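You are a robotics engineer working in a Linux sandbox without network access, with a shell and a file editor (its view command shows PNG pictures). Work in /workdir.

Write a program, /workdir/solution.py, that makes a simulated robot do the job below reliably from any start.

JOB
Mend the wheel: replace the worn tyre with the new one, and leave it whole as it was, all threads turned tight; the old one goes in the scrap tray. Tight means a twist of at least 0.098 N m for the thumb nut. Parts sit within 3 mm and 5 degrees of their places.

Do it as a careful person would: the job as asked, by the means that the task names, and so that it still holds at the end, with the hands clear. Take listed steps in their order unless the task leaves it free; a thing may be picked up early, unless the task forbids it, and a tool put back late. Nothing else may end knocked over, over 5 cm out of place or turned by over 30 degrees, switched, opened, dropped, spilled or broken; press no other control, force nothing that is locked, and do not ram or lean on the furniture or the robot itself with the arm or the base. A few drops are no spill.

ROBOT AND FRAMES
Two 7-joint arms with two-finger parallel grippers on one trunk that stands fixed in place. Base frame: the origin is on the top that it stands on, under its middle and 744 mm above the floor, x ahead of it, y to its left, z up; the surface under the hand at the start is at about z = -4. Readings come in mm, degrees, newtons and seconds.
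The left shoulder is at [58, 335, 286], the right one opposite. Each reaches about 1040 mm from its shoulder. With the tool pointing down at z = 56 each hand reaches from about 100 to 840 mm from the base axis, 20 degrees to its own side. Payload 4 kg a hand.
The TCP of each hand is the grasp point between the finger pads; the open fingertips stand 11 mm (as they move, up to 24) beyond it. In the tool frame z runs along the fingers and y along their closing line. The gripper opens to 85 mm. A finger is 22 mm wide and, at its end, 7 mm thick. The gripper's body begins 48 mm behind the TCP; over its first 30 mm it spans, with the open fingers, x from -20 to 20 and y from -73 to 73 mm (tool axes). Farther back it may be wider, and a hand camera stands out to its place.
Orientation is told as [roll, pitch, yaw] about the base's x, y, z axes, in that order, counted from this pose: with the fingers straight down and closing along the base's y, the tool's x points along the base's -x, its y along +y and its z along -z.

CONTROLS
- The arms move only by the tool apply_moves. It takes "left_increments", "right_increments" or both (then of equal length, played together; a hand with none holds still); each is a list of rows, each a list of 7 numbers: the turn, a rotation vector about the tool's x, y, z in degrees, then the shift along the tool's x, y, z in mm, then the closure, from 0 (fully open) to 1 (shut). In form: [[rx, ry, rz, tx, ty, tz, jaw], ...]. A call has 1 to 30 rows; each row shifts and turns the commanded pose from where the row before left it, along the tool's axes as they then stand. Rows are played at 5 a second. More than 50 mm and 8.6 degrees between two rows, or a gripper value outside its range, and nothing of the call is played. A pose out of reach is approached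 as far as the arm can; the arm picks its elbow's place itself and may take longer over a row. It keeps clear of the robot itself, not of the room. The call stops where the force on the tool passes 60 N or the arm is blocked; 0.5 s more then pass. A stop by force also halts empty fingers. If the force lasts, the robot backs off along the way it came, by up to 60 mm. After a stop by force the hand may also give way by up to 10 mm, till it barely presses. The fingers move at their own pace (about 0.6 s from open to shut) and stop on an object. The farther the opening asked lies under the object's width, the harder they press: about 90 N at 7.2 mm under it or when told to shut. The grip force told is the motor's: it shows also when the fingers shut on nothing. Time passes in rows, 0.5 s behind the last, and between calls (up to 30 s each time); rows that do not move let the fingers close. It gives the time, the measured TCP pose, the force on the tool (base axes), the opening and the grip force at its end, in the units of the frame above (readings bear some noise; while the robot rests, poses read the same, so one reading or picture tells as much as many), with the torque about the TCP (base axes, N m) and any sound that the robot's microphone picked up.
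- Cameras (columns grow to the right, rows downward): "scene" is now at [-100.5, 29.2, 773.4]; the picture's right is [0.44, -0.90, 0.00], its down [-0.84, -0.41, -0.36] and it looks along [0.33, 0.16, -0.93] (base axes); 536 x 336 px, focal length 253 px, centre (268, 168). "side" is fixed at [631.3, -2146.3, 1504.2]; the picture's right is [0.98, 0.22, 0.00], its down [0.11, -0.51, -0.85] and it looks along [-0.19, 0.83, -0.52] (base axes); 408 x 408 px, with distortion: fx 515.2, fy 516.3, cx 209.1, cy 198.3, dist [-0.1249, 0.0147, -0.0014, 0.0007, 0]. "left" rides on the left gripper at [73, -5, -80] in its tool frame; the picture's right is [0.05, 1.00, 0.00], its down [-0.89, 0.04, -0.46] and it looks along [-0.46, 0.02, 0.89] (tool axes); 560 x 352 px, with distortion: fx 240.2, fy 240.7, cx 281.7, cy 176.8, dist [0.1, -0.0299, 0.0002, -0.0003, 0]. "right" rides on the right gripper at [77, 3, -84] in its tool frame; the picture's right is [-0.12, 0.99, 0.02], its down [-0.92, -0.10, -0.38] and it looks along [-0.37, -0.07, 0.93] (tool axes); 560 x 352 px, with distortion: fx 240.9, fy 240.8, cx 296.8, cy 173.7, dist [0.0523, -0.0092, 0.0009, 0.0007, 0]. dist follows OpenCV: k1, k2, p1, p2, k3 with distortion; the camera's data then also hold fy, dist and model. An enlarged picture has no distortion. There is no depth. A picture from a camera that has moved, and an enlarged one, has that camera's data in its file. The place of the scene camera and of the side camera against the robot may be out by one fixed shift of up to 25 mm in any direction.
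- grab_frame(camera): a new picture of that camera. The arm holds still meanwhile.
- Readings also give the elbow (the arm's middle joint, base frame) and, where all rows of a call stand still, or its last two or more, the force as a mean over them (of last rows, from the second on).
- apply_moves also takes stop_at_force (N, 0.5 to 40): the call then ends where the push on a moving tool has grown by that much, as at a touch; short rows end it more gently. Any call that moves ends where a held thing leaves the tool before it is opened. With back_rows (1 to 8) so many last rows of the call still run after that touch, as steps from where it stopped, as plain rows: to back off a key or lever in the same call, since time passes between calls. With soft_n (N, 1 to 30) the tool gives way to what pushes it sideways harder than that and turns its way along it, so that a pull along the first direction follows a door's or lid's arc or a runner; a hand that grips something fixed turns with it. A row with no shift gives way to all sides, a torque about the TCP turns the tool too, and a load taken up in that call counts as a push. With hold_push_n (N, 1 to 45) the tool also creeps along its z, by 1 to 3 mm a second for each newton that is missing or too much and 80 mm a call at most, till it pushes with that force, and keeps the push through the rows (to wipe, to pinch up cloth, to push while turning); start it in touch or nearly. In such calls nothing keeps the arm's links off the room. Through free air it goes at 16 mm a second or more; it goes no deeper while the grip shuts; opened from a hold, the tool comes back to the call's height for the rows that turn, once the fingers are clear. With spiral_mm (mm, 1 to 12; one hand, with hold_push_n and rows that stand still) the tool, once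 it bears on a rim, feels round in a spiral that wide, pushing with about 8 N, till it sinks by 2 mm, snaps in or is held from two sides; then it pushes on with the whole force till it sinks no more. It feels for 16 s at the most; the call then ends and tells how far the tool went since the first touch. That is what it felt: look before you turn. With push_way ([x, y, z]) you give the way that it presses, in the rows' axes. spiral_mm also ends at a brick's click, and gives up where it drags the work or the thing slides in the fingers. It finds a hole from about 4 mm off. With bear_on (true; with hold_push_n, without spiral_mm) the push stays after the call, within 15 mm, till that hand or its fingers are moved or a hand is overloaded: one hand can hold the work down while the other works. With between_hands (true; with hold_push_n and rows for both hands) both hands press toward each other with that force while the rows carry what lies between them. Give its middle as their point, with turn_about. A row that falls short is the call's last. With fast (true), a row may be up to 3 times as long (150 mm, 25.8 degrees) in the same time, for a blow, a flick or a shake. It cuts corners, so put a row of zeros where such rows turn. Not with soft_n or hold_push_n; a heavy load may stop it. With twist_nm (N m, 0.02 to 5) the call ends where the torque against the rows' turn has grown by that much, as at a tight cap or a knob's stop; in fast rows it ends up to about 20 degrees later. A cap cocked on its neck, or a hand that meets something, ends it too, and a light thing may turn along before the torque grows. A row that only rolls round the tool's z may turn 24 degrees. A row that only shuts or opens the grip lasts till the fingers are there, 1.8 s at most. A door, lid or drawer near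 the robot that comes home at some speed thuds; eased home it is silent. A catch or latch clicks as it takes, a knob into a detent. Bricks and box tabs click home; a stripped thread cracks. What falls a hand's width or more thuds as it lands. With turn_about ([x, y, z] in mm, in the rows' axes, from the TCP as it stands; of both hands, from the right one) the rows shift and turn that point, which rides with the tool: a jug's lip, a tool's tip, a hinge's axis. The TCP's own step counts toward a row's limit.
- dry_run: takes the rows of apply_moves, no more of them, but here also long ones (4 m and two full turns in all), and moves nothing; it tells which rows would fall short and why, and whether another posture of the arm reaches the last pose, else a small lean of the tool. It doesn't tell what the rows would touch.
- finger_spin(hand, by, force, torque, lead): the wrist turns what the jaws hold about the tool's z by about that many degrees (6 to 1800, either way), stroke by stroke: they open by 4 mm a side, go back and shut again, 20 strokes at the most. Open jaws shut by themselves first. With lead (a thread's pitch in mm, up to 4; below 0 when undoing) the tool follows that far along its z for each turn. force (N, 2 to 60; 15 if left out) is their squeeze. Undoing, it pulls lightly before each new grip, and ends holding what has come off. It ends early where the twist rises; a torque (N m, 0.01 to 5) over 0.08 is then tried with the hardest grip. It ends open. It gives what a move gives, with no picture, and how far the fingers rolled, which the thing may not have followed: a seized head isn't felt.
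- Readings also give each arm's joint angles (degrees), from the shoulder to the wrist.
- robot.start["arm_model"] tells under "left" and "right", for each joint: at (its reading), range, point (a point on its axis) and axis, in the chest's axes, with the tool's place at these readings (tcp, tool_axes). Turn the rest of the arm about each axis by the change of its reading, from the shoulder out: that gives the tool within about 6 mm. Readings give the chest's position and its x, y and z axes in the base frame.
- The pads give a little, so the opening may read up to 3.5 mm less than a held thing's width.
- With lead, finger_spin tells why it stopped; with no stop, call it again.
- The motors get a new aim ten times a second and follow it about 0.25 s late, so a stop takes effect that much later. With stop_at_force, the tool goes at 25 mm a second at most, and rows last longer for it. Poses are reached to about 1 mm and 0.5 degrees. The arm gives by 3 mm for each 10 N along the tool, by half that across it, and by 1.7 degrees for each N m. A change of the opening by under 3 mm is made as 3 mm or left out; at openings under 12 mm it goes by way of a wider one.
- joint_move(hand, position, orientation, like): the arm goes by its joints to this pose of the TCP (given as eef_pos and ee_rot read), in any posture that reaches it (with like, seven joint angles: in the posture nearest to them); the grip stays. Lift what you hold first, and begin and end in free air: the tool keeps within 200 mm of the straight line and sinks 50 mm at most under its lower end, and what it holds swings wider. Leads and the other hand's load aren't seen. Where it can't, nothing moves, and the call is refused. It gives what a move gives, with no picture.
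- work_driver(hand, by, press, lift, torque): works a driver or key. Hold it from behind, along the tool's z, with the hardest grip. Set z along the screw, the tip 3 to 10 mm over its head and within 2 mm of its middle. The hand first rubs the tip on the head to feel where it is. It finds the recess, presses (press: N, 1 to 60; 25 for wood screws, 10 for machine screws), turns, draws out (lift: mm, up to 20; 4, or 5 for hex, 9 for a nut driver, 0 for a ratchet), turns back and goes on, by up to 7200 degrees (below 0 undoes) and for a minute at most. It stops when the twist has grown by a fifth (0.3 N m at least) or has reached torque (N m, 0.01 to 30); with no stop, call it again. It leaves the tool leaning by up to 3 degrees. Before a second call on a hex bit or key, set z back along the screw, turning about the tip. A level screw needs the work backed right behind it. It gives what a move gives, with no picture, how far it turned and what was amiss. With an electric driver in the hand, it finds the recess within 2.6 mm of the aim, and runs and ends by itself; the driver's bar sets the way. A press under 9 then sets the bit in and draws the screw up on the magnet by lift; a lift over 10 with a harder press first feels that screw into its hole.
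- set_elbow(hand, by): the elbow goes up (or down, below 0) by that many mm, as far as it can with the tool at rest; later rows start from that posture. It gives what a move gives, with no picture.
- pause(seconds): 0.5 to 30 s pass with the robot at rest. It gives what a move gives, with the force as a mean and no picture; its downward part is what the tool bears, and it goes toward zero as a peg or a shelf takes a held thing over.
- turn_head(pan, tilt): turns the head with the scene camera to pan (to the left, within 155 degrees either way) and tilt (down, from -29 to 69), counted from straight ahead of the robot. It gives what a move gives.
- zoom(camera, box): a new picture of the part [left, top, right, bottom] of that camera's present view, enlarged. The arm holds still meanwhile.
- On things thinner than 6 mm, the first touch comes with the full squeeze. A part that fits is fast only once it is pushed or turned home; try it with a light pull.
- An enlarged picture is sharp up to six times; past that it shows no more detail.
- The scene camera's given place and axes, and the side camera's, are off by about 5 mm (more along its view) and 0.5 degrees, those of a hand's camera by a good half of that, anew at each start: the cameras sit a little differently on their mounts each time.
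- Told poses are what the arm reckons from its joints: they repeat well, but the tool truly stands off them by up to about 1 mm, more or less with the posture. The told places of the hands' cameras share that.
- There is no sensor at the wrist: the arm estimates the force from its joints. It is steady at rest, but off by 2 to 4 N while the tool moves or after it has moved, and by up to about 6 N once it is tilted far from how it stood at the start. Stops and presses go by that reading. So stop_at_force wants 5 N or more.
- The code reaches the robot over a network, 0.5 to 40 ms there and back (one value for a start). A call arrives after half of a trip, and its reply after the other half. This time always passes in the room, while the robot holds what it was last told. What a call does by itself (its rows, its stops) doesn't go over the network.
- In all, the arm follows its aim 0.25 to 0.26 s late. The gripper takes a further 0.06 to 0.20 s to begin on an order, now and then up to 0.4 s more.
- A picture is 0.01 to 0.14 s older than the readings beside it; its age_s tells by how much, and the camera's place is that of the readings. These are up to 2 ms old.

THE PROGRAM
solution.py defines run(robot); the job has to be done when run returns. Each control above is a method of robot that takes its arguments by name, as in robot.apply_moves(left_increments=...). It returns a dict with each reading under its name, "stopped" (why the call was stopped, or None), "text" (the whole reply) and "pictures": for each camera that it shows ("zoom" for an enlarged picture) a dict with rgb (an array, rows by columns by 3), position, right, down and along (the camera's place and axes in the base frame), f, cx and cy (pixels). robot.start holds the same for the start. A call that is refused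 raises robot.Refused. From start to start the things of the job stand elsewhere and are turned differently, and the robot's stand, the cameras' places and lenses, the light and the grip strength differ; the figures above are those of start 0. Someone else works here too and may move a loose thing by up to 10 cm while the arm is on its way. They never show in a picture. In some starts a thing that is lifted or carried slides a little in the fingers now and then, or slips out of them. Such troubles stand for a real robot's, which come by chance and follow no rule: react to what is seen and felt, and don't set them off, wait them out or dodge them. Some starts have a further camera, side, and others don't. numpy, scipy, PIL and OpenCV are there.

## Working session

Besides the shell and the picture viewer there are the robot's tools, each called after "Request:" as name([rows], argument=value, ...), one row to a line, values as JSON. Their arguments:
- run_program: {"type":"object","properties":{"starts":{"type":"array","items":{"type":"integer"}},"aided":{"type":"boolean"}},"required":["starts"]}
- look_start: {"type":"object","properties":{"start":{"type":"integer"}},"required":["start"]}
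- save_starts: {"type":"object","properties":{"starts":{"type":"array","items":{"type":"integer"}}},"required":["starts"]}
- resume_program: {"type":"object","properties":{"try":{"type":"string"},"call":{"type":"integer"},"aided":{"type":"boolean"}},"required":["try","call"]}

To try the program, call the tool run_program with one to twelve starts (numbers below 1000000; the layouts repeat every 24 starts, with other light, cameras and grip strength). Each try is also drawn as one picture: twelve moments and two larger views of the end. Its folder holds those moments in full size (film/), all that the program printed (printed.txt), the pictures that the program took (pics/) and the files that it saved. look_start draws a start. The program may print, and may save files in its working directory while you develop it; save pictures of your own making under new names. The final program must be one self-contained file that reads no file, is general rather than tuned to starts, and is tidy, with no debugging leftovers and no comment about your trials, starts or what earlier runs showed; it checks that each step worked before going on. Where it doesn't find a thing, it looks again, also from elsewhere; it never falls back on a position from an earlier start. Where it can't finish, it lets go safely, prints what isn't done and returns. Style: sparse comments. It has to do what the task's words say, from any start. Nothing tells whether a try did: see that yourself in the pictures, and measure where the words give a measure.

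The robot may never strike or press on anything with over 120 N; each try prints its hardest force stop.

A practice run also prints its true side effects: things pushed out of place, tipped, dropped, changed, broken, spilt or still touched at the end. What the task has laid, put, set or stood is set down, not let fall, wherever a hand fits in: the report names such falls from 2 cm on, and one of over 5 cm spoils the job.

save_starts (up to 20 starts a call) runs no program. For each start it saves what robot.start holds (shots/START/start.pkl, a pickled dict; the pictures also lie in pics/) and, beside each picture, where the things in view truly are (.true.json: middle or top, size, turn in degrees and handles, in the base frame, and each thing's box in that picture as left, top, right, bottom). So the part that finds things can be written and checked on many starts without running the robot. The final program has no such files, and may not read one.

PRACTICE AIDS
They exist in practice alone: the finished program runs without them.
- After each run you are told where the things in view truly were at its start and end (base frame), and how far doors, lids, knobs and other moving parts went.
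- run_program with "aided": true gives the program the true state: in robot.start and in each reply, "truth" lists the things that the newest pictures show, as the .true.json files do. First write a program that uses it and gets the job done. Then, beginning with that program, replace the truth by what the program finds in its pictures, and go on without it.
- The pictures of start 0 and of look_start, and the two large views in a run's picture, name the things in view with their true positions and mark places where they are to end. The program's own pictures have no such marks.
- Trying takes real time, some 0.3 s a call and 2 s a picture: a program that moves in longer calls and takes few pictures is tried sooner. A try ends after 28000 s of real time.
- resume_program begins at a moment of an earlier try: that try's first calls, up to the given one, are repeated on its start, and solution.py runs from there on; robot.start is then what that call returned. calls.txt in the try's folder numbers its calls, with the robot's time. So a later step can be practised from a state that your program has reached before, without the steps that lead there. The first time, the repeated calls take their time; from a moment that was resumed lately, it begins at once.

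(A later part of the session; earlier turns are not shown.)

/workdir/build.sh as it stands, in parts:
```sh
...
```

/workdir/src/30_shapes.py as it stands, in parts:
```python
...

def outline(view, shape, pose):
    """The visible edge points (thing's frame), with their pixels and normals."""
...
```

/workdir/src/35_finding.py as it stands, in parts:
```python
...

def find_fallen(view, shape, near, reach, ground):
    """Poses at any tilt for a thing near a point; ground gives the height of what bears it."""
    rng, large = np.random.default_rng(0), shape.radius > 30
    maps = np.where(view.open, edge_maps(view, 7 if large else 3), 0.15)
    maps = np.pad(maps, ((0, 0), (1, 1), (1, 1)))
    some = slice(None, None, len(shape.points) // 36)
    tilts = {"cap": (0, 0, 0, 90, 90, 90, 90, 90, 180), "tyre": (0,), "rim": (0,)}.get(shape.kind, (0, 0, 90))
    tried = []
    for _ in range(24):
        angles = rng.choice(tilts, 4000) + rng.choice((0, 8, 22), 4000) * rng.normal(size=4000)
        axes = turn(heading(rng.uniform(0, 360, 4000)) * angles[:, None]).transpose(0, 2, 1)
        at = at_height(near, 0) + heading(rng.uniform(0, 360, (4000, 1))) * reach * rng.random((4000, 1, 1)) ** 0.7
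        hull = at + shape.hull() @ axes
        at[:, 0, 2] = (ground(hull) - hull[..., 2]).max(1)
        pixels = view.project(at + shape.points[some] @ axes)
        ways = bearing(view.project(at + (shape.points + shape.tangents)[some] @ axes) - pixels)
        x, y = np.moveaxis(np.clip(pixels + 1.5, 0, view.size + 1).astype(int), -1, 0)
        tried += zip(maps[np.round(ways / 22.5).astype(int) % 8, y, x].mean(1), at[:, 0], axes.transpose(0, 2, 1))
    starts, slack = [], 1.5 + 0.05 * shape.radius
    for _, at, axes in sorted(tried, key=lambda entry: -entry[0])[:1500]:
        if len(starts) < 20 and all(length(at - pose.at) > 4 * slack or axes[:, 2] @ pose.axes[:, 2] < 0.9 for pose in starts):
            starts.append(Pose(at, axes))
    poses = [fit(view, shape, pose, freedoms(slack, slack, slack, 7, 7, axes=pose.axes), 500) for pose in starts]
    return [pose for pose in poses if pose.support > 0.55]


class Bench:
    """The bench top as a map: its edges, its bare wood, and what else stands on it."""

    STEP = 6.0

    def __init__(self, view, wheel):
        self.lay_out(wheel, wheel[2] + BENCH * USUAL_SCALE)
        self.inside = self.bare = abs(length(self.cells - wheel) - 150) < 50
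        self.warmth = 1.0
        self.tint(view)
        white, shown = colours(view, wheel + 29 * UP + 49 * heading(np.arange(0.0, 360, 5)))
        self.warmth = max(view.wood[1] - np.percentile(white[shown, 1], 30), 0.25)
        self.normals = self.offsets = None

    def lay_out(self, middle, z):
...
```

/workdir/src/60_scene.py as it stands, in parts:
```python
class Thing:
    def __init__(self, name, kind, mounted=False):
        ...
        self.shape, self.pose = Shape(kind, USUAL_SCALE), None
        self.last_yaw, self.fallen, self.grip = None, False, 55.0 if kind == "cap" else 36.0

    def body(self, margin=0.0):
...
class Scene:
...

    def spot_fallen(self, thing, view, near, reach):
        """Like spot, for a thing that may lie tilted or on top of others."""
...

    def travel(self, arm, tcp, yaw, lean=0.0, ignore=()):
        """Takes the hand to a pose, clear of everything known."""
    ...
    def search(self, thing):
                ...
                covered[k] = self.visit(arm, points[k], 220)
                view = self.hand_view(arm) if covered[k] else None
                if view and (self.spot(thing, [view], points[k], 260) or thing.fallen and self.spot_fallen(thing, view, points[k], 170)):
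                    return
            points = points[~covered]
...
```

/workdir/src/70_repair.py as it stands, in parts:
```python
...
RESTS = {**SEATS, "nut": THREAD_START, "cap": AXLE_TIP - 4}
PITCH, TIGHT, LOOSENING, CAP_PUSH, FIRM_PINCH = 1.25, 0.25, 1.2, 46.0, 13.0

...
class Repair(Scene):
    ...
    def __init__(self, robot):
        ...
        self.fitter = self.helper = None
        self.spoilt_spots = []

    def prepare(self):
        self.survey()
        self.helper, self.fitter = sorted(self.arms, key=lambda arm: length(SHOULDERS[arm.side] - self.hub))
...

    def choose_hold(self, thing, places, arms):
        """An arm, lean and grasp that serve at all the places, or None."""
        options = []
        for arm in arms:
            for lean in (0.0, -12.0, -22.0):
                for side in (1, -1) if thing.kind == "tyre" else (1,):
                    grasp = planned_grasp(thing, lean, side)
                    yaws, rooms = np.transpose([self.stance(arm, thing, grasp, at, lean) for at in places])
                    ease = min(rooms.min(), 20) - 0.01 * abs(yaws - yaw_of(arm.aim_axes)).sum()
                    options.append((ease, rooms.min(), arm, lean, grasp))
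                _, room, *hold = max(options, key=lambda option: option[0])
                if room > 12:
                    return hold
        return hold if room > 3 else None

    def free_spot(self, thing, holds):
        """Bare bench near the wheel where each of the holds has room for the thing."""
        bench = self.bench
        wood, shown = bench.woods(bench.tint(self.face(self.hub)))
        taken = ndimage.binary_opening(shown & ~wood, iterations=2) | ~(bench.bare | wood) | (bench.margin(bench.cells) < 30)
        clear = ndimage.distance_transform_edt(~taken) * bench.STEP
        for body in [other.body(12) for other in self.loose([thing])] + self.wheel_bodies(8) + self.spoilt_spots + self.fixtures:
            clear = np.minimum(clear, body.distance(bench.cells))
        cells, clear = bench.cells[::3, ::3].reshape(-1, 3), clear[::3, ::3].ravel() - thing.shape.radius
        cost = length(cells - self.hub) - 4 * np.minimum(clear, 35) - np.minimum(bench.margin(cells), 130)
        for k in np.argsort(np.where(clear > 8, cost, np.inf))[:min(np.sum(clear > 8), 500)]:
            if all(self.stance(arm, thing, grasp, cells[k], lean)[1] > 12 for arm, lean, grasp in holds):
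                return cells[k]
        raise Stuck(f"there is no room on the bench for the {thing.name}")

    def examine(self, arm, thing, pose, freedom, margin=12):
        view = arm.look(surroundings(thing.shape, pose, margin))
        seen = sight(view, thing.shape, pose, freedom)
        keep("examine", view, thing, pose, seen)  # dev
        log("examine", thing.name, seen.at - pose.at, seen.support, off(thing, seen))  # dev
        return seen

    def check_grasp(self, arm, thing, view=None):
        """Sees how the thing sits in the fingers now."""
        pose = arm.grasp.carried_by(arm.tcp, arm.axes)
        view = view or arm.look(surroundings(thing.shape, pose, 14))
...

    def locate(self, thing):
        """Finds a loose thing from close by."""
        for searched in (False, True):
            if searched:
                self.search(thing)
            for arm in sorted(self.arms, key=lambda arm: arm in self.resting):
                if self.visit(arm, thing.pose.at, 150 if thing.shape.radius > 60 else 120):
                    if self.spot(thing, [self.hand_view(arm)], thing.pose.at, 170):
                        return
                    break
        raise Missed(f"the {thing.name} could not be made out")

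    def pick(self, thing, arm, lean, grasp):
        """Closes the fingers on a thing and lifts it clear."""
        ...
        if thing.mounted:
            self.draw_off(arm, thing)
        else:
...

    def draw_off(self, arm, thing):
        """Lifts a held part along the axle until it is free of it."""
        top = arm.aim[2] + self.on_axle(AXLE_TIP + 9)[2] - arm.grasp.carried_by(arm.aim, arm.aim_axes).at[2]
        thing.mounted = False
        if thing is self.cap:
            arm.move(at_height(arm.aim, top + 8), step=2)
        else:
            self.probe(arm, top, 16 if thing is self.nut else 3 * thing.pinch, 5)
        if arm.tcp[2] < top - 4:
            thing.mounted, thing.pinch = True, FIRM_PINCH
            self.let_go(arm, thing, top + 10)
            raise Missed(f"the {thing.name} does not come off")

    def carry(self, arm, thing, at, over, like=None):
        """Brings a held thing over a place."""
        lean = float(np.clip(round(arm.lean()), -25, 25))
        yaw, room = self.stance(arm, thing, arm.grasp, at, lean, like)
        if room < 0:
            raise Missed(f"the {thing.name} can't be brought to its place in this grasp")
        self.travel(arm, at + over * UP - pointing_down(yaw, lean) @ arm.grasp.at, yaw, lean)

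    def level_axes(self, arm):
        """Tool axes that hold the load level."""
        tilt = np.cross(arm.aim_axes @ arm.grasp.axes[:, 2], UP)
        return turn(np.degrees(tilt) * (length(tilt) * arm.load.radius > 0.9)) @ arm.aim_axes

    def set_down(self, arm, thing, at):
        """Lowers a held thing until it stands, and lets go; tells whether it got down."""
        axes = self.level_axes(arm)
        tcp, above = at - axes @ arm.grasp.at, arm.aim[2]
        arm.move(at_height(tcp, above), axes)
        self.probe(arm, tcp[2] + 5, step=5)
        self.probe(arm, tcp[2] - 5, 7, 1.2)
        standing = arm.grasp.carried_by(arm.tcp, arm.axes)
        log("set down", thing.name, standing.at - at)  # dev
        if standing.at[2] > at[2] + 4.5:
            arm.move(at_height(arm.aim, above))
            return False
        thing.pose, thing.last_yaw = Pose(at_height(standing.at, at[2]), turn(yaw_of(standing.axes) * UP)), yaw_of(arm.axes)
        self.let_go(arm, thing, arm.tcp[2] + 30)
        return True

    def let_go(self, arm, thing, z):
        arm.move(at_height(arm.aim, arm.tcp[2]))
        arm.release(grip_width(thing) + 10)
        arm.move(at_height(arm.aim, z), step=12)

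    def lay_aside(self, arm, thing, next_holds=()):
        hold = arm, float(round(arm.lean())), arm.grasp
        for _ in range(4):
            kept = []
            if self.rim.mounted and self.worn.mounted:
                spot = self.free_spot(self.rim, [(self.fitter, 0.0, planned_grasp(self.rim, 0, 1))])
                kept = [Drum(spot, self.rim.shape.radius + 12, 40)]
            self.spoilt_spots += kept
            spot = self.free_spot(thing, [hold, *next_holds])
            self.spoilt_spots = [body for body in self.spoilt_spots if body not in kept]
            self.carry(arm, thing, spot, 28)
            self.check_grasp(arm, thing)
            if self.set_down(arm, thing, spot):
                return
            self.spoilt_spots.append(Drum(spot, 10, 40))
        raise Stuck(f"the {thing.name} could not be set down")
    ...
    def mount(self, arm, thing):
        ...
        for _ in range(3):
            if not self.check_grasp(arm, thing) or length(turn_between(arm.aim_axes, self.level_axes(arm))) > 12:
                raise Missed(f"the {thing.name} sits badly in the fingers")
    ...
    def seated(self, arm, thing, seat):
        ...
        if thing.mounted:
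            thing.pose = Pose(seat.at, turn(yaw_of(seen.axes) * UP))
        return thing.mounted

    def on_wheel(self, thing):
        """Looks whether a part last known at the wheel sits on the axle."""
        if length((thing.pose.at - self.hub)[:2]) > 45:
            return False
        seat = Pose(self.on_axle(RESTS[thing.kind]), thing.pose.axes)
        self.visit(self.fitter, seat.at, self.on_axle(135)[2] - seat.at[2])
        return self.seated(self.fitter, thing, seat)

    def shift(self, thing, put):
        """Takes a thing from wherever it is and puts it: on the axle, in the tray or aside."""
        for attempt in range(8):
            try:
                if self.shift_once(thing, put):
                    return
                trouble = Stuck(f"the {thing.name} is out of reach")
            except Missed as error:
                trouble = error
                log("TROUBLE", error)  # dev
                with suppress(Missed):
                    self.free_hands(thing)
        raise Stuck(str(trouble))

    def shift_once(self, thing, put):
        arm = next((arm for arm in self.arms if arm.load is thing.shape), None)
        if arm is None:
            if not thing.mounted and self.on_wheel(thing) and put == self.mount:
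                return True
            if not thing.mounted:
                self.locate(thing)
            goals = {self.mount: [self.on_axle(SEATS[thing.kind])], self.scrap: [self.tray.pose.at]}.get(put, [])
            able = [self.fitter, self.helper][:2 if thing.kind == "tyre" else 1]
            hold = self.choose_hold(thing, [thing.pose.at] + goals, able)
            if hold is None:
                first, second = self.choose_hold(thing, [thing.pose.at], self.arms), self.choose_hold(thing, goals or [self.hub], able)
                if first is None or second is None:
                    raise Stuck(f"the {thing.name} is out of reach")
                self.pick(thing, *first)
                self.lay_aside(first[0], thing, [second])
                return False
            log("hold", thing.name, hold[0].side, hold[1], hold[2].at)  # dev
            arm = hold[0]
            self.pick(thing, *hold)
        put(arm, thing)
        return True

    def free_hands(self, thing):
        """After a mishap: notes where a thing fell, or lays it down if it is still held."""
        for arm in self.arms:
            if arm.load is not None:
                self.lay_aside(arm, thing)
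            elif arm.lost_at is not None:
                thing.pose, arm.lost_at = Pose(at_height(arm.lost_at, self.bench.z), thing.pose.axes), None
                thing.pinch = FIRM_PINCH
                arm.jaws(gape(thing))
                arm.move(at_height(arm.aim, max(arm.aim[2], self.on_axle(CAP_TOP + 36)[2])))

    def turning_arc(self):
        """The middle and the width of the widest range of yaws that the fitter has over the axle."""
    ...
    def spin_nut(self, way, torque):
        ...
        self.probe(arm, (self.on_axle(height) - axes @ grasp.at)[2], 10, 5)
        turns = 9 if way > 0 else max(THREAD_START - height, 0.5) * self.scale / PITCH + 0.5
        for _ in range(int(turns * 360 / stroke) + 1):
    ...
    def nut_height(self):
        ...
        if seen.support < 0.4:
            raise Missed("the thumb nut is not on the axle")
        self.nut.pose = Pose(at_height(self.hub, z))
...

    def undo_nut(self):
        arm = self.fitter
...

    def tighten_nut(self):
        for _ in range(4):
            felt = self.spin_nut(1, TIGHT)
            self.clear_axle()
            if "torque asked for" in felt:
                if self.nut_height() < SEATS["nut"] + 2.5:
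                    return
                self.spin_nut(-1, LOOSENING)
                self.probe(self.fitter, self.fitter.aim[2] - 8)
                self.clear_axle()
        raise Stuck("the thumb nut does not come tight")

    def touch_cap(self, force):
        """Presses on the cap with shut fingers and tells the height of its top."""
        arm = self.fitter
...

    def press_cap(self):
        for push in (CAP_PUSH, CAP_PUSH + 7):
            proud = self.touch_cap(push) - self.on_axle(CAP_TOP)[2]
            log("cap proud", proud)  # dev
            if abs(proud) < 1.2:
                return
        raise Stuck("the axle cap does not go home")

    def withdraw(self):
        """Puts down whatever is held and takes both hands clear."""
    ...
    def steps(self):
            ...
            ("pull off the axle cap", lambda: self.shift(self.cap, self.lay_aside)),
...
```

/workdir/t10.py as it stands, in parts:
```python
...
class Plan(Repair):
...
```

```bash
cd /workdir && cat > /tmp/e.py <<'EOF'
from ed import *
func(35,'find','''
def patches(view, shape, near, reach):
    """Places near a point with the thing's colour and size, each with its likeness and the share in view."""
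    step = max(shape.radius / 16, reach / 500)
    points = grid(near + shape.face[2] * UP, reach + 2 * shape.radius, step)
    grey, red, shown = paints(view, points)
    paint = red if shape.kind in ("cap", "tray") else grey
    r = length(grid(0, 1.9 * shape.radius, step))
    inner, outer, _ = shape.face
    margin = 0.12 * shape.radius + 5
    around = (r > shape.radius + margin) & (r < shape.radius + 2 * margin) | (r < inner - 20)
    score = share(paint, shown, (r >= inner) & (r < outer)) - 0.8 * share(paint, shown, around, 0.01)
    seen = share(1, shown, r < shape.radius, 1)
    return [(at_height(points[cell], near[2]), score[cell], seen[cell]) for cell in peaks(score, 0.3, 1.5 * shape.radius / step, 4)]


def find(view, shape, near, reach):
    """The poses at which a picture shows such a thing lying level with a given point."""
    slack, poses = 2 + 0.07 * shape.radius, []
    ways = freedoms(slack, slack, 1.5, about_z=12 * (shape.kind == "tray"))
    for at, likeness, seen in patches(view, shape, near, reach):
        pose = max((fit(view, shape, Pose(at, turn(yaw * UP)), ways, 500)
                    for yaw in ((0, 30, 60) if shape.kind == "tray" else (0,))), key=lambda pose: pose.support)
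        if pose.support > 0.55:
            poses.append(Pose(pose.at, pose.axes, (pose.support + likeness) / 2 * (0.7 + 0.3 * seen)))
    return poses
''')
func(35,'find_fallen','''
def find_fallen(view, shape, near, reach, ground):
    """Poses at any tilt for a thing near a point; ground gives the height of what bears it."""
    rng, large = np.random.default_rng(0), shape.radius > 30
    maps = np.where(view.open, edge_maps(view, 7 if large else 3), 0.15)
    maps = np.pad(maps, ((0, 0), (1, 1), (1, 1)))
    some = slice(None, None, len(shape.points) // 36)
    tilts = {"cap": (0, 0, 90, 90, 90, 90, 180), "tyre": (0,), "rim": (0,)}.get(shape.kind, (0, 0, 90))
    areas = [(near, reach)] * 20 + [(at, 8 + 0.3 * shape.radius) for at, _, _ in patches(view, shape, near, 1.5 * reach)]
    tried = []
    for centre, spread in areas:
        angles = rng.choice(tilts, 4000) + rng.choice((0, 8, 22), 4000) * rng.normal(size=4000)
        axes = turn(heading(rng.uniform(0, 360, 4000)) * angles[:, None]).transpose(0, 2, 1)
        at = at_height(centre, 0) + heading(rng.uniform(0, 360, (4000, 1))) * spread * rng.random((4000, 1, 1)) ** 0.7
        hull = at + shape.hull() @ axes
        at[:, 0, 2] = (ground(hull) - hull[..., 2]).max(1)
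        pixels = view.project(at + shape.points[some] @ axes)
        ways = bearing(view.project(at + (shape.points + shape.tangents)[some] @ axes) - pixels)
        x, y = np.moveaxis(np.clip(pixels + 1.5, 0, view.size + 1).astype(int), -1, 0)
        tried += zip(maps[np.round(ways / 22.5).astype(int) % 8, y, x].mean(1), at[:, 0], axes.transpose(0, 2, 1))
    starts, slack = [], 1.5 + 0.05 * shape.radius
    for _, at, axes in sorted(tried, key=lambda entry: -entry[0])[:1500]:
        if len(starts) < 20 and all(length(at - pose.at) > 4 * slack or axes[:, 2] @ pose.axes[:, 2] < 0.9 for pose in starts):
            starts.append(Pose(at, axes))
    poses = [fit(view, shape, pose, freedoms(slack, slack, slack, 7, 7, axes=pose.axes), 500) for pose in starts]
    return [pose for pose in poses if pose.support > 0.5]


def lodge(view, shape, pose, ground):
    """Fits a fallen thing so that it rests on the ground, and level unless the picture says otherwise."""
    level = turn(np.degrees(np.cross(pose.axes[:, 2], UP)) * np.sign(pose.axes[2, 2])) @ pose.axes
    fits = [fit(view, shape, pose, freedoms(2, 2, 2, 5, 5, axes=pose.axes))]
    if abs(pose.axes[2, 2]) > 0.9:
        fits.append(fit(view, shape, Pose(pose.at, level), freedoms(2, 2, 2)))
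        fits[1].support += 0.08
    seen = max(fits, key=lambda pose: pose.support)
    hull, ray = seen.place(shape.hull()), seen.at - view.eye
    lift = (ground(hull) - hull[:, 2]).max()
    if abs(lift) < 10:
        seen.at = seen.at + ray * lift / ray[2]
    else:
        seen.support -= 0.1
    return seen
''')
edit(60,'''        self.last_yaw, self.fallen, self.grip = None, False, 55.0 if kind == "cap" else 36.0
''','''        self.grip = 55.0 if kind == "cap" else 36.0
        self.last_yaw, self.fallen, self.misses = None, False, []
''')
func(60,'spot_fallen','''
    def spot_fallen(self, thing, arm, near, reach):
        """Like spot, for a thing that may lie tilted or on top of others, with the hand's camera."""
        shape, ground, view = thing.shape, self.ground(thing, near, 1.5 * reach), self.hand_view(arm)
        others = [other.pose.at for other in self.things if other is not thing and abs(other.shape.radius - shape.radius) < 8]
        poses = [pose for pose in find_fallen(view, shape, at_height(near, self.bench.z), reach, ground)
                 if self.bench.margin(pose.at) > 0 and all(length(pose.at - at) > min(shape.radius, 18) for at in others)
                 and all(body.distance(pose.at) > 15 - shape.radius for body in self.fixtures)]
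        dump("fallen_" + thing.name, view=view, shape=thing.shape.__dict__, seen=poses, near=near, truth=dict(_truth), scene=[(t.name, t.pose.at, t.pose.axes, t.mounted) for t in self.things])  # dev
        best, least = None, 0.5
        for pose in sorted(poses, key=lambda pose: -pose.support)[:4]:
            view = self.hand_view(arm, surroundings(shape, pose, 15))
            seen = lodge(view, shape, pose, ground)
            log("fallen", thing.name, pose.at, pose.support, seen.at, seen.support, off(thing, seen))  # dev
            keep("lodge", view, thing, pose, seen)  # dev
            merit = seen.support - 0.05 * sum(length(seen.at - at) < 15 for at in thing.misses)
            if merit > least:
                best, least = seen, merit
        if best:
            thing.pose, thing.fallen = best, True
        return best is not None
''')
edit(60,'''                view = self.hand_view(arm) if covered[k] else None
                if view and (self.spot(thing, [view], points[k], 260) or thing.fallen and self.spot_fallen(thing, view, points[k], 170)):
''','''                if covered[k] and self.make_out(thing, arm, points[k], 260):
''','''    def travel(self''','''    def make_out(self, thing, arm, near, reach):
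        """Looks for a thing from where the hand is; tells whether it was there."""
        if not thing.fallen and self.spot(thing, [self.hand_view(arm)], near, reach):
            return True
        return thing.pose is not None and thing is not self.tray and self.spot_fallen(thing, arm, near, 0.7 * reach)

    def travel(self''')
import re
s=open('src/70_repair.py').read()
m=re.search(r'def surroundings.*?\n\n\n',s,re.S);open('src/70_repair.py','w').write(s.replace(m.group(0),'''def upright_lean(grasp):
    """The lean that holds a thing level, as far as the hand can lean."""
    x, _, z = grasp.axes[:, 2]
    return float(np.clip(round(np.degrees(np.arctan2(x, -z))), -25, 40))


'''))
edit(30,'def outline(',m.group(0)+'def outline(')
edit(70,'PITCH, TIGHT, LOOSENING, CAP_PUSH, FIRM_PINCH = 1.25, 0.25, 1.2, 46.0, 13.0','PITCH, TIGHT, LOOSENING, CAP_PUSH, FIRMEST = 1.25, 0.25, 1.2, 46.0, 200.0',
'''        self.spoilt_spots = []

    def prepare''','''        self.spoilt_spots = []
        self.chance = np.random.default_rng(0)

    def prepare''')
func(70,'choose_hold','''
    def choose_hold(self, thing, places, arms):
        """An arm, lean and grasp that serve at all the places, or None; after misses it varies."""
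        options, variety = [], 3 * max(len(thing.misses) - 1, 0)
        for arm in arms:
            for lean in (0.0, -12.0, -22.0):
                for side in (1, -1) if thing.kind == "tyre" else (1,):
                    grasp = planned_grasp(thing, lean, side)
                    yaws, rooms = np.transpose([self.stance(arm, thing, grasp, at, lean) for at in places])
                    ease = min(rooms.min(), 20) - 0.01 * abs(yaws - yaw_of(arm.aim_axes)).sum()
                    if rooms.min() > 3:
                        options.append((ease + variety * self.chance.normal(), rooms.min(), (arm, lean, grasp)))
                _, room, hold = max(options, key=lambda option: option[0], default=(0, 0, None))
                if room > 12 and not variety:
                    return hold
        return hold

    def awkward_hold(self, thing):
        """An arm, lean, grasp and yaw for a thing that lies tilted or close to others."""
        width, height, offset = np.array(GRIPS[thing.kind]) * self.scale
        pose, yaws, options = thing.pose, np.arange(0.0, 360, 5), []
        middle, depth = pose.place((thing.shape.height + height) / 2 * UP), (thing.shape.height - height) / 2
        ground, solids, opening = self.ground(thing, middle, 150), self.solids(thing), gape(thing)
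        tips = np.array([(x, sign * (opening / 2 + y), fingertip(width)) for x in (-11, 0, 11) for sign in (1, -1) for y in (-2, 8)])
        for arm in self.arms:
            balls = hand_balls(opening, arm.mount.at)
            space = self.space(arm, self.things, balls, wheel=False, other=False)
            balls = balls[balls[:, 3] > 12]
            for lean in (0.0, -12.0, 12.0, -22.0, 22.0):
                axes = pointing_down(yaws, lean)
                x, skew, z = (pose.axes[:, 2] @ axes).T
                righting = np.degrees(np.arctan2(x, -z))
                for side in (1, -1) if offset else (1,):
                    tcp = middle - side * offset * (axes[..., 1] - skew[:, None] * pose.axes[:, 2]) + (depth - fingertip(width)) * axes[..., 2]
                    corners = tcp[:, None] + tips @ axes.transpose(0, 2, 1)
                    shallow = np.maximum((ground(corners) + 1.2 - corners[..., 2]).max(1), 0)
                    tcp[:, 2] += np.minimum(shallow, 1.5 * depth)
                    centres = tcp[:, None] + balls[:, :3] @ axes.transpose(0, 2, 1)
                    close = np.min([(solid.distance(centres) - balls[:, 3]).min(1) for solid in solids], 0)
                    room = np.min([space.room(tcp + lift * UP, axes) for lift in (0, 45, 95)], 0)
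                    merit = (np.minimum(room, 12) - 100 * (room < 3) + 2 * np.minimum(close, 3) - 3 * shallow - 100 * abs(skew)
                             - 0.3 * abs(righting - np.clip(righting, -25, 40)) - 0.1 * abs(lean) - 0.1 * np.minimum(abs(righting), 30)
                             + 2 * (arm is self.fitter) + max(len(thing.misses) - 1, 0) * self.chance.normal(size=len(yaws)))
                    k = np.argmax(merit)
                    options.append((merit[k], arm, lean, pose.within(tcp[k], axes[k]), yaws[k]))
        merit, *hold = max(options, key=lambda option: option[0])
        log("awkward", thing.name, merit, hold[0].side, hold[1], hold[2].at, hold[2].axes[:, 2], hold[3])  # dev
        if merit < -80:
            raise Missed(f"the {thing.name} lies out of reach")
        return hold
''')
func(70,'check_grasp','''
    def check_grasp(self, arm, thing):
        """Sees how the thing sits in the fingers now."""
        view = arm.look(surroundings(thing.shape, arm.grasp.carried_by(arm.tcp, arm.axes), 14))
        pose = arm.grasp.carried_by(view.tcp, view.tool)
        lever = pose.at - view.tcp - (fingertip(arm.opening) - 6) * view.tool[:, 2]
        twist, droop = 2.0 * (thing is self.rim), 7 if thing.kind == "tyre" else 4
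        steady = sight(view, thing.shape, pose, freedoms(0.6, 0.6, 0, 0.2, 0.2, twist, view.tool), 400)
        shifted = sight(view, thing.shape, pose, freedoms(3, 1, 4, droop, 7, twist, view.tool, lever), 6000)
        seen = shifted if shifted.support > steady.support + 0.15 else steady
        log("grasp", thing.name, view.tool.T @ (steady.at - pose.at), steady.support, view.tool.T @ (shifted.at - pose.at), shifted.support, off(thing, seen))  # dev
        keep("grasp", view, thing, pose, seen)  # dev
        if seen.support > 0.45:
            arm.grasp = seen.within(view.tcp, view.tool)
        return seen.support > 0.45
''')
func(70,'locate','''
    def locate(self, thing):
        """Finds a loose thing from close by."""
        for searched in (False, True):
            if searched:
                self.search(thing)
            for arm in sorted(self.arms, key=lambda arm: arm in self.resting):
                if self.visit(arm, thing.pose.at, 150 if thing.shape.radius > 60 else 120):
                    if self.make_out(thing, arm, thing.pose.at, 170):
                        return
                    break
        raise Missed(f"the {thing.name} could not be made out")
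''')
func(70,'pick','''
    def pick(self, thing, arm, lean, grasp, yaw=None):
        """Closes the fingers on a thing and lifts it clear."""
        if yaw is None:
            yaw, _ = self.stance(arm, thing, grasp, thing.pose.at, lean, thing.last_yaw)
        axes = pointing_down(yaw, lean)
        clear = thing.shape.height - GRIPS[thing.kind][1] * self.scale + (20 if thing.fallen else 10)
        if thing.mounted:
            clear = max(clear, self.on_axle(AXLE_TIP - GRIPS[thing.kind][1] + 10)[2] - thing.pose.at[2])
        arm.jaws(gape(thing))
        self.travel(arm, thing.pose.at + clear * UP - axes @ grasp.at, yaw, lean)
        slack = 1.0 if thing.mounted else 3.0
        seen = self.examine(arm, thing, thing.pose, freedoms(slack, slack, 0.3, thing.fallen, thing.fallen, 3 * (thing is self.rim)))
        if seen.support > 0.5:
            thing.pose = Pose(at_height(seen.at, thing.pose.at[2]), seen.axes)
        elif not thing.mounted:
            raise Missed(f"the {thing.name} is no longer where it was")
        tcp = thing.pose.at - axes @ grasp.at
        arm.move(at_height(tcp, arm.aim[2]))
        self.probe(arm, tcp[2], 10, 5)
        if arm.tcp[2] > tcp[2] + 3:
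            arm.move(tcp + clear * UP)
            thing.last_yaw = yaw + 60
            raise Missed(f"the fingers met something beside the {thing.name}")
        arm.settle(tcp, axes, 0.6)
        if not arm.clasp(grip_width(thing), thing.grip):
            arm.release(gape(thing))
            arm.rise(clear)
            raise Missed(f"the fingers did not close on the {thing.name}")
        arm.load, arm.grasp = thing.shape, thing.pose.within(arm.tcp, arm.axes)
        arm.grasp.at[1] = grasp.at[1]
        if thing.mounted:
            self.draw_off(arm, thing)
        else:
            self.probe(arm, arm.aim[2] + 25, 20, 12)
''')
func(70,'draw_off','''
    def draw_off(self, arm, thing):
        """Lifts a held part along the axle until it is free of it; a further try grips and pulls harder."""
        top = arm.aim[2] + self.on_axle(AXLE_TIP + 9)[2] - arm.grasp.carried_by(arm.aim, arm.aim_axes).at[2]
        grip, thing.grip, thing.mounted = thing.grip, FIRMEST, False
        if thing is self.cap or grip == FIRMEST and thing is not self.nut:
            arm.move(at_height(arm.aim, top + 8), step=2)
        else:
            self.probe(arm, top, 18, 5)
        if arm.tcp[2] < top - 4:
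            thing.mounted = True
            self.let_go(arm, thing, top + 10)
            raise Missed(f"the {thing.name} does not come off")
        thing.grip = grip
''')
func(70,'carry','''
    def carry(self, arm, thing, at, over, like=None):
        """Brings a held thing over a place."""
        lean = upright_lean(arm.grasp)
        yaw, room = self.stance(arm, thing, arm.grasp, at, lean, like)
        if room < 0:
            raise Missed(f"the {thing.name} can't be brought to its place in this grasp")
        self.travel(arm, at + over * UP - pointing_down(yaw, lean) @ arm.grasp.at, yaw, lean)
''')
func(70,'level_axes','''
    def level_axes(self, arm):
        """Tool axes that hold the load level, as far as there is room for that."""
        tilt = np.degrees(np.cross(arm.aim_axes @ arm.grasp.axes[:, 2], UP))
        space = self.space(arm, self.things, wheel=False)
        if np.radians(length(tilt)) * arm.load.radius > 0.9 and abs(arm.lean()) < 30:
            for most in (20, 10, 5):
                axes = turn(tilt * min(1, most / length(tilt))) @ arm.aim_axes
                if space.room(arm.aim, axes) > 0:
                    return axes
        return arm.aim_axes
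''')
func(70,'set_down','''
    def set_down(self, arm, thing, at):
        """Lowers a held thing until it stands, and lets go; tells whether it got down."""
        seen = self.check_grasp(arm, thing)
        axes, above = self.level_axes(arm), arm.aim[2]
        held = arm.grasp.carried_by(np.zeros(3), axes)
        tcp = at_height(at - held.at, at[2] - held.place(thing.shape.hull())[:, 2].min())
        sure = seen and held.tilt() < 6
        slack = 5 if sure else 16
        arm.move(at_height(tcp, max(above, tcp[2] + slack)), axes)
        self.probe(arm, tcp[2] + slack, step=5)
        self.probe(arm, tcp[2] - slack, 7, 1.2)
        log("set down", thing.name, arm.tcp - tcp, sure)  # dev
        if arm.tcp[2] > tcp[2] + slack - 0.5:
            arm.move(at_height(arm.aim, above))
            return False
        standing = arm.grasp.carried_by(arm.tcp, arm.axes)
        thing.pose = Pose(at_height(standing.at, at[2]), turn(yaw_of(standing.axes) * UP))
        thing.last_yaw, thing.fallen = yaw_of(arm.axes), not sure
        self.let_go(arm, thing, arm.tcp[2] + 30)
        return True
''')
func(70,'let_go','''
    def let_go(self, arm, thing, z):
        arm.move(at_height(arm.aim, arm.tcp[2]))
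        arm.release(grip_width(thing) + 10)
        if thing.kind == "tyre":
            self.shed(arm, thing)
        arm.move(at_height(arm.aim, z), step=12)

    def shed(self, arm, tyre):
        """Sees that a tyre stays down as the open fingers rise, and rubs it off if it clings."""
        low, axes = arm.aim, arm.aim_axes
        for roll in (4, -8, 8):
            arm.move(low + 16 * UP, step=8)
            seen = self.examine(arm, tyre, tyre.pose, freedoms(3, 3, 1, 1, 1))
            if seen.support > 0.5 and seen.tilt() < 4 and seen.at[2] < tyre.pose.at[2] + 2:
                return
            self.probe(arm, low[2] - 6, 15, 2)
            arm.move(arm.aim, axes @ turn([roll, 0, 0]), touch=20)
            arm.move(arm.aim, axes)
''')
edit(70,'''        hold = arm, float(round(arm.lean())), arm.grasp
        for _ in range(4):
''','''        for _ in range(4):
''','[hold, *next_holds]','[(arm, upright_lean(arm.grasp), arm.grasp), *next_holds]','''            self.check_grasp(arm, thing)
            if self.set_down(arm, thing, spot)''','''            if self.set_down(arm, thing, spot)''')
func(70,'scrap','''
    def follow_tray(self, arm):
        """Looks where the tray is now; tells whether it is still under the hand."""
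        tray, aimed, view = self.tray, self.tray.pose.at, self.hand_view(arm)
        if not self.spot(tray, [view], aimed, 150):
            seen = fit(view, tray.shape, tray.pose, freedoms(15, 15, 1, about_z=6))
            log("tray edges", seen.at - aimed, seen.support)  # dev
            if seen.support > 0.4:
                tray.pose = Pose(at_height(seen.at, aimed[2]), seen.axes)
            elif not self.spot(tray, [self.bench.tint(self.face(aimed))], aimed, 150):
                raise Missed("the scrap tray is no longer where it was")
        return length(tray.pose.at - aimed) < 25

    def scrap(self, arm, thing):
        for _ in range(4):
            self.carry(arm, thing, self.tray.pose.at, 85)
            if self.follow_tray(arm):
                break
        self.check_grasp(arm, thing)
        floor = self.tray.pose.at + TRAY_FLOOR * self.scale * UP
        self.carry(arm, thing, floor, 42)
        away = at_height(arm.aim_axes @ arm.grasp.at, 0)
        if not self.set_down(arm, thing, floor + 3 * away / length(away)):
            raise Missed("the worn tyre does not go down into the tray")
        arm.rise(45)
        seen = self.examine(arm, thing, thing.pose, freedoms(3, 3, 2, 2, 2))
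        thing.fallen = seen.support < 0.4 or seen.tilt() > 4.5 or length(seen.at - floor) > 30
        if thing.fallen:
            raise Missed("the worn tyre does not lie flat in the tray")
''')
edit(70,'''length(turn_between(arm.aim_axes, self.level_axes(arm))) > 12:''','''arm.grasp.carried_by(arm.aim, self.level_axes(arm)).tilt() > 6:''')
func(70,'on_wheel','''
    def on_wheel(self, thing):
        """Looks whether a part last known at the wheel sits on the axle."""
        if length((thing.pose.at - self.hub)[:2]) > 45:
            return False
        seats = [Pose(self.on_axle(height), turn(yaw_of(thing.pose.axes) * UP)) for height in {RESTS[thing.kind], SEATS[thing.kind]}]
        self.visit(self.fitter, seats[0].at, self.on_axle(135)[2] - seats[0].at[2])
        return any(self.seated(self.fitter, thing, seat) for seat in seats)
''')
edit(70,'''            thing.pose = Pose(seat.at, turn(yaw_of(seen.axes) * UP))
''','''            thing.pose, thing.fallen = Pose(seat.at, turn(yaw_of(seen.axes) * UP)), False
''')
func(70,'shift','''
    def shift(self, thing, put):
        """Takes a thing from wherever it is and puts it: on the axle, in the tray or aside."""
        thing.misses, trouble = [], f"the {thing.name} can't be got to lie right"
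        for _ in range(12):
            try:
                if self.shift_once(thing, put):
                    return
            except Missed as error:
                trouble = str(error)
                log("TROUBLE", error)  # dev
                thing.misses.append(thing.pose.at)
                self.free_hands(thing)
        raise Stuck(trouble)
''')
func(70,'shift_once','''
    def shift_once(self, thing, put):
        """Tells whether the thing got there, rather than to a handier place on the way."""
        if all(arm.load is None for arm in self.arms):
            if put == self.scrap and thing.misses:
                self.locate(self.tray)
            if not thing.mounted and self.on_wheel(thing) and put == self.mount:
                return True
            if not thing.mounted:
                self.locate(thing)
            goals = {self.mount: [self.on_axle(SEATS[thing.kind])], self.scrap: [self.tray.pose.at]}.get(put, [])
            if not self.take(thing, goals):
                return False
        put(next(arm for arm in self.arms if arm.load is not None), thing)
        return not thing.fallen

    def take(self, thing, goals):
        """Takes a thing in a grasp that serves at the goals, or else first lays it where that can be done."""
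        if thing is self.nut and thing.mounted:
            self.unscrew()
            return True
        able = [self.fitter, self.helper][:2 if thing.kind == "tyre" else 1]
        hold = None if thing.fallen else self.choose_hold(thing, [thing.pose.at] + goals, able)
        if hold:
            log("hold", thing.name, hold[0].side, hold[1], hold[2].at)  # dev
            self.pick(thing, *hold)
            return True
        first = not thing.fallen and self.choose_hold(thing, [thing.pose.at], self.arms) or self.awkward_hold(thing)
        second = self.choose_hold(thing, goals or [self.hub], able)
        if second is None:
            raise Stuck(f"the place for the {thing.name} is out of reach")
        self.pick(thing, *first)
        self.lay_aside(first[0], thing, [second])
        return False
''')
func(70,'free_hands','''
    def free_hands(self, thing):
        """After a mishap: lays the thing down if it is still held, and notes where it fell if not."""
        for arm in self.arms:
            if arm.load is not None:
                with suppress(Missed):
                    self.lay_aside(arm, thing)
            if arm.lost_at is not None:
                thing.pose, thing.fallen, arm.lost_at = Pose(at_height(arm.lost_at, self.bench.z), thing.pose.axes), True, None
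                arm.jaws(gape(thing))
                arm.move(at_height(arm.aim, max(arm.aim[2], self.on_axle(CAP_TOP + 36)[2])))
''')
func(70,'undo_nut','''
    def unscrew(self):
        """Undoes the nut and lifts it off the axle."""
        arm = self.fitter
        self.spin_nut(-1, LOOSENING)
        if not arm.clasp(grip_width(self.nut), self.nut.grip):
            self.clear_axle()
            raise Missed("the fingers did not close on the thumb nut")
        arm.load, arm.grasp = self.nut.shape, planned_grasp(self.nut, 0, 1)
        self.draw_off(arm, self.nut)
''')
edit(70,'/ PITCH + 0.5','/ PITCH + 1.3','("undo the thumb nut", self.undo_nut)','("undo the thumb nut", lambda: self.shift(self.nut, self.lay_aside))',
'''            raise Missed("the thumb nut is not on the axle")''','''            self.nut.mounted = False
            raise Missed("the thumb nut is not on the axle")''')
func(70,'press_cap','''
    def press_cap(self):
        for push in (CAP_PUSH, CAP_PUSH + 7, CAP_PUSH + 7):
            proud = self.touch_cap(push) - self.on_axle(CAP_TOP)[2]
            log("cap proud", proud, self.fitter.sound)  # dev
            if abs(proud) < (2.2 if self.fitter.sound.endswith("snap") else 1.0):
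                return
        raise Stuck("the axle cap does not go home")
''')
EOF
python3 /tmp/e.py 2>&1 || PYTHONPATH=/workdir python3 /tmp/e.py; ./build.sh; grep -n "heard" runs/018_start6/calls.txt | head -3; grep -n "pinch\|holds(" src/*.py
```

```text
src/50_arm.py:121:        for pinch in (4.5, 8, 14):
src/50_arm.py:122:            self.jaws(width - pinch)
```

```bash
cd /workdir && cat > /tmp/e.py <<'EOF'
from ed import *
edit(70,'''        return not thing.fallen

    def take''','''        return True

    def take''')
func(70,'take','''
    def take(self, thing, goals):
        """Takes a thing in a grasp that serves at the goals, or else first lays it where that can be done."""
        if thing is self.nut and thing.mounted:
            self.unscrew()
            return True
        able = [self.fitter, self.helper][:2 if thing.kind == "tyre" else 1]
        direct = not thing.fallen and self.choose_hold(thing, [thing.pose.at] + goals, able)
        hold = direct or not thing.fallen and self.choose_hold(thing, [thing.pose.at], self.arms) or self.awkward_hold(thing)
        log("hold", thing.name, hold[0].side, hold[1], hold[2].at, bool(direct))  # dev
        next_hold = direct or not goals or self.choose_hold(thing, goals, able)
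        if not next_hold:
            raise Stuck(f"the place for the {thing.name} is out of reach")
        self.pick(thing, *hold)
        if direct or not goals:
            return True
        self.lay_aside(hold[0], thing, [next_hold])
        return False
''')
edit(60,'''            thing.pose, thing.fallen = best, True
''','''            thing.pose = best
            thing.fallen = (best.tilt() > 3 or abs(best.at[2] - self.bench.z) > 2
                            or any(other.body().distance(best.at + UP) < 0 for other in self.loose([thing])))
''')
func(70,'tighten_nut','''
    def tighten_nut(self):
        for _ in range(5):
            if not self.nut.mounted:
                self.shift(self.nut, self.mount)
            with suppress(Missed):
                felt = self.spin_nut(1, TIGHT)
                self.clear_axle()
                if "torque asked for" in felt:
                    if self.nut_height() < SEATS["nut"] + 2.5:
                        return
                    self.shift(self.nut, self.lay_aside)
        raise Stuck("the thumb nut does not come tight")
''')
func(70,'press_cap','''
    def press_cap(self):
        for push in (CAP_PUSH, CAP_PUSH + 7, CAP_PUSH + 7):
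            proud = self.touch_cap(push) - self.on_axle(CAP_TOP)[2]
            log("cap proud", proud, self.fitter.sound)  # dev
            if abs(proud) < (2.2 if self.fitter.sound.endswith("snap") else 1.0):
                return
            if not self.on_wheel(self.cap):
                self.shift(self.cap, self.mount)
        raise Stuck("the axle cap does not go home")
''')
EOF
python3 /tmp/e.py; ./build.sh
sed -i 's/^Arm.holds=lambda s,w:True/Arm.clasp=lambda s,w,f:(s.jaws(w-2),True)[1]\nDrum.bore=-np.inf/; s/    def spot(s,t,\*a): return True/    def spot(s,t,*a): return True/' t10.py
grep -h "^grasp" runs/018*/log.txt | sed 's/\[[^]]*\]//g' | awk '{print $2,$3,$4,$5}' | sort | awk '{printf "%s; ", $0}' ; echo; grep -h "nut height" runs/018*/log.txt | cut -c1-60 | tr '\n' ';'; echo;  timeout 500 python3 t10.py 0 0 1 5
```

```text
axle cap 0.89 0.89; axle cap 0.9 0.9; axle cap 0.91 0.92; axle cap 0.92 0.89; axle cap 0.92 0.91; axle cap 0.93 0.92; axle cap 0.93 0.93; axle cap 0.93 0.95; axle cap 0.95 0.94; axle cap 0.95 0.95; axle cap 0.95 0.95; axle cap 0.96 0.96; axle cap 0.96 0.96; axle cap 0.96 0.97; axle cap 0.97 0.95; axle cap 0.97 0.95; axle cap 0.98 0.98; axle cap 0.98 0.99; new tyre 0.17 0.95; new tyre 0.74 0.73; new tyre 0.81 0.79; new tyre 0.83 0.83; new tyre 0.89 0.88; new tyre 0.92 0.9; new tyre 0.93 0.91; new tyre 0.95 0.96; outer rim 0.63 0.65; outer rim 0.81 0.79; outer rim 0.81 0.8; outer rim 0.83 0.81; outer rim 0.84 0.85; outer rim 0.86 0.86; outer rim 0.87 0.88; outer rim 0.88 0.87; outer rim 0.88 0.88; outer rim 0.89 0.89; outer rim 0.89 0.89; outer rim 0.9 0.88; outer rim 0.93 0.93; outer rim 0.93 0.93; outer rim 0.94 0.88; outer rim 0.96 0.94; outer rim 0.96 0.95; spacer 0.72 0.8 ERR; spacer 0.77 0.84 ERR; spacer 0.78 0.66 ERR; spacer 0.82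 0.86 ERR; spacer 0.82 1.0 ERR; spacer 0.85 0.88 ERR; spacer 0.86 0.88 ERR; spacer 0.87 0.89 ERR; spacer 0.88 0.97 ERR; spacer 0.93 0.96 ERR; spacer 0.93 0.98 ERR; spacer 0.94 0.95 ERR; spacer 0.94 1.0 ERR; spacer 0.95 0.96 ERR; spacer 0.96 0.98 ERR; spacer 0.97 0.99 ERR; spacer 0.98 0.99 ERR; thumb nut 0.7 0.72; thumb nut 0.72 0.74; thumb nut 0.73 0.65; thumb nut 0.78 0.78; thumb nut 0.78 0.78; thumb nut 0.79 0.81; thumb nut 0.8 0.78; thumb nut 0.8 0.78; thumb nut 0.81 0.82; thumb nut 0.82 0.78; thumb nut 0.84 0.81; thumb nut 0.85 0.82; thumb nut 0.88 0.89; thumb nut 0.9 0.88; thumb nut 0.9 0.9; thumb nut 0.91 0.94; thumb nut 0.92 0.89; worn tyre 0.22 0.39; worn tyre 0.26 0.9; worn tyre 0.27 0.38; worn tyre 0.31 0.83; worn tyre 0.47 0.89; worn tyre 0.62 0.86; worn tyre 0.63 0.86; worn tyre 0.63 0.88; worn tyre 0.79 0.79; worn tyre 0.85 0.83; worn tyre 0.85 0.88; worn tyre 0.86 0.84; worn tyre 0.9 0.88; worn tyre 0.91 0.9; 
nut height 63.73 0.76 ERR[ 0.1  0.3 -0.4] tilt 0.0/0;nut height 70.76 0.72 ERR[0.1 0.3 0.2] tilt 0.0/0;nut height 72.04 0.75 ERR[0.1 0.3 0.4] tilt 0.0/0;nut height 62.7 0.76 ERR[-0.3  0.1 -0.2] tilt 0.0/0;nut height 70.72 0.73 ERR[-0.3  0.1 -0.2] tilt 0.0/0;nut height 62.19 0.78 ERR[ 0.4 -0.5 -0.7] tilt 0.0/0;nut height 70.1 0.78 ERR[ 0.4 -0.5 -1.1] tilt 0.0/0;nut height 62.71 0.73 ERR[ 0.4 -0.9 -0.3] tilt 0.0/0;nut height 68.3 0.79 ERR[ 0.4 -0.9 -1. ] tilt 0.0/0;nut height 61.72 0.82 ERR[ 0.4 -0.9 -1.3] tilt 0.0/0;nut height 62.52 0.74 ERR[-0.5 -0.1 -1.1] tilt 0.0/0;nut height 68.9 0.75 ERR[-0.5 -0.1 -0.9] tilt 0.0/0;nut height 62.71 0.75 ERR[-0.5 -0.1 -0.9] tilt 0.0/0;nut height 64.05 0.68 ERR[0.4 0.2 0.5] tilt 0.0/0;nut height 69.39 0.79 ERR[0.4 0.2 0.6] tilt 0.0/0;nut height 63.15 0.75 ERR[0.4 0.2 0.6] tilt 0.0/0;nut height 62.54 0.82 ERR[-0.4 -0.1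 -0.2] tilt 0.0/0;nut height 69.88 0.8 ERR[-0.4 -0.1 -0.4] tilt 0.0/0;nut height 70.35 0.72 ERR[-0.4 -0.1 -0.9] tilt 0.0/0;nut height 62.56 0.73 ERR[-0.4 -0.1 -0.2] tilt 0.0/0;nut height 62.34 0.72 ERR[ 0.8  0.5 -0.9] tilt 0.0/0;nut height 70.64 0.69 ERR[ 0.8  0.5 -0.1] tilt 0.0/0;nut height 63.36 0.69 ERR[0.8 0.5 0. ] tilt 0.0/0;nut height 63.77 0.82 ERR[-0.1 -0.2  0.5] tilt 0.0/0;nut height 69.82 0.8 ERR[-0.1 -0.2  0.1] tilt 0.0/0;nut height 70.4 0.82 ERR[-0.1 -0.2  0.7] tilt 0.0/0;nut height 63.64 0.75 ERR[-0.1 -0.2  0.3] tilt 0.0/0;nut height 63.06 0.75 ERR[-0.3  0.4  0.3] tilt 0.0/0;nut height 70.12 0.72 ERR[-0.3  0.4 -0.1] tilt 0.0/0;nut height 70.61 0.82 ERR[-0.3  0.4  0.4] tilt 0.0/0;nut height 62.69 0.78 ERR[-0.3  0.4 -0. ] tilt 0.0/0;nut height 63.97 0.72 ERR[0.8 0.  1.2] tilt 0.0/0;
0 0  ok 17 s; slowest 2.2 tight [7, 8] w:r0 n:l-12
1 0  ok 13 s; slowest 2.4 tight [9, 9] w:r0 n:l-22
```

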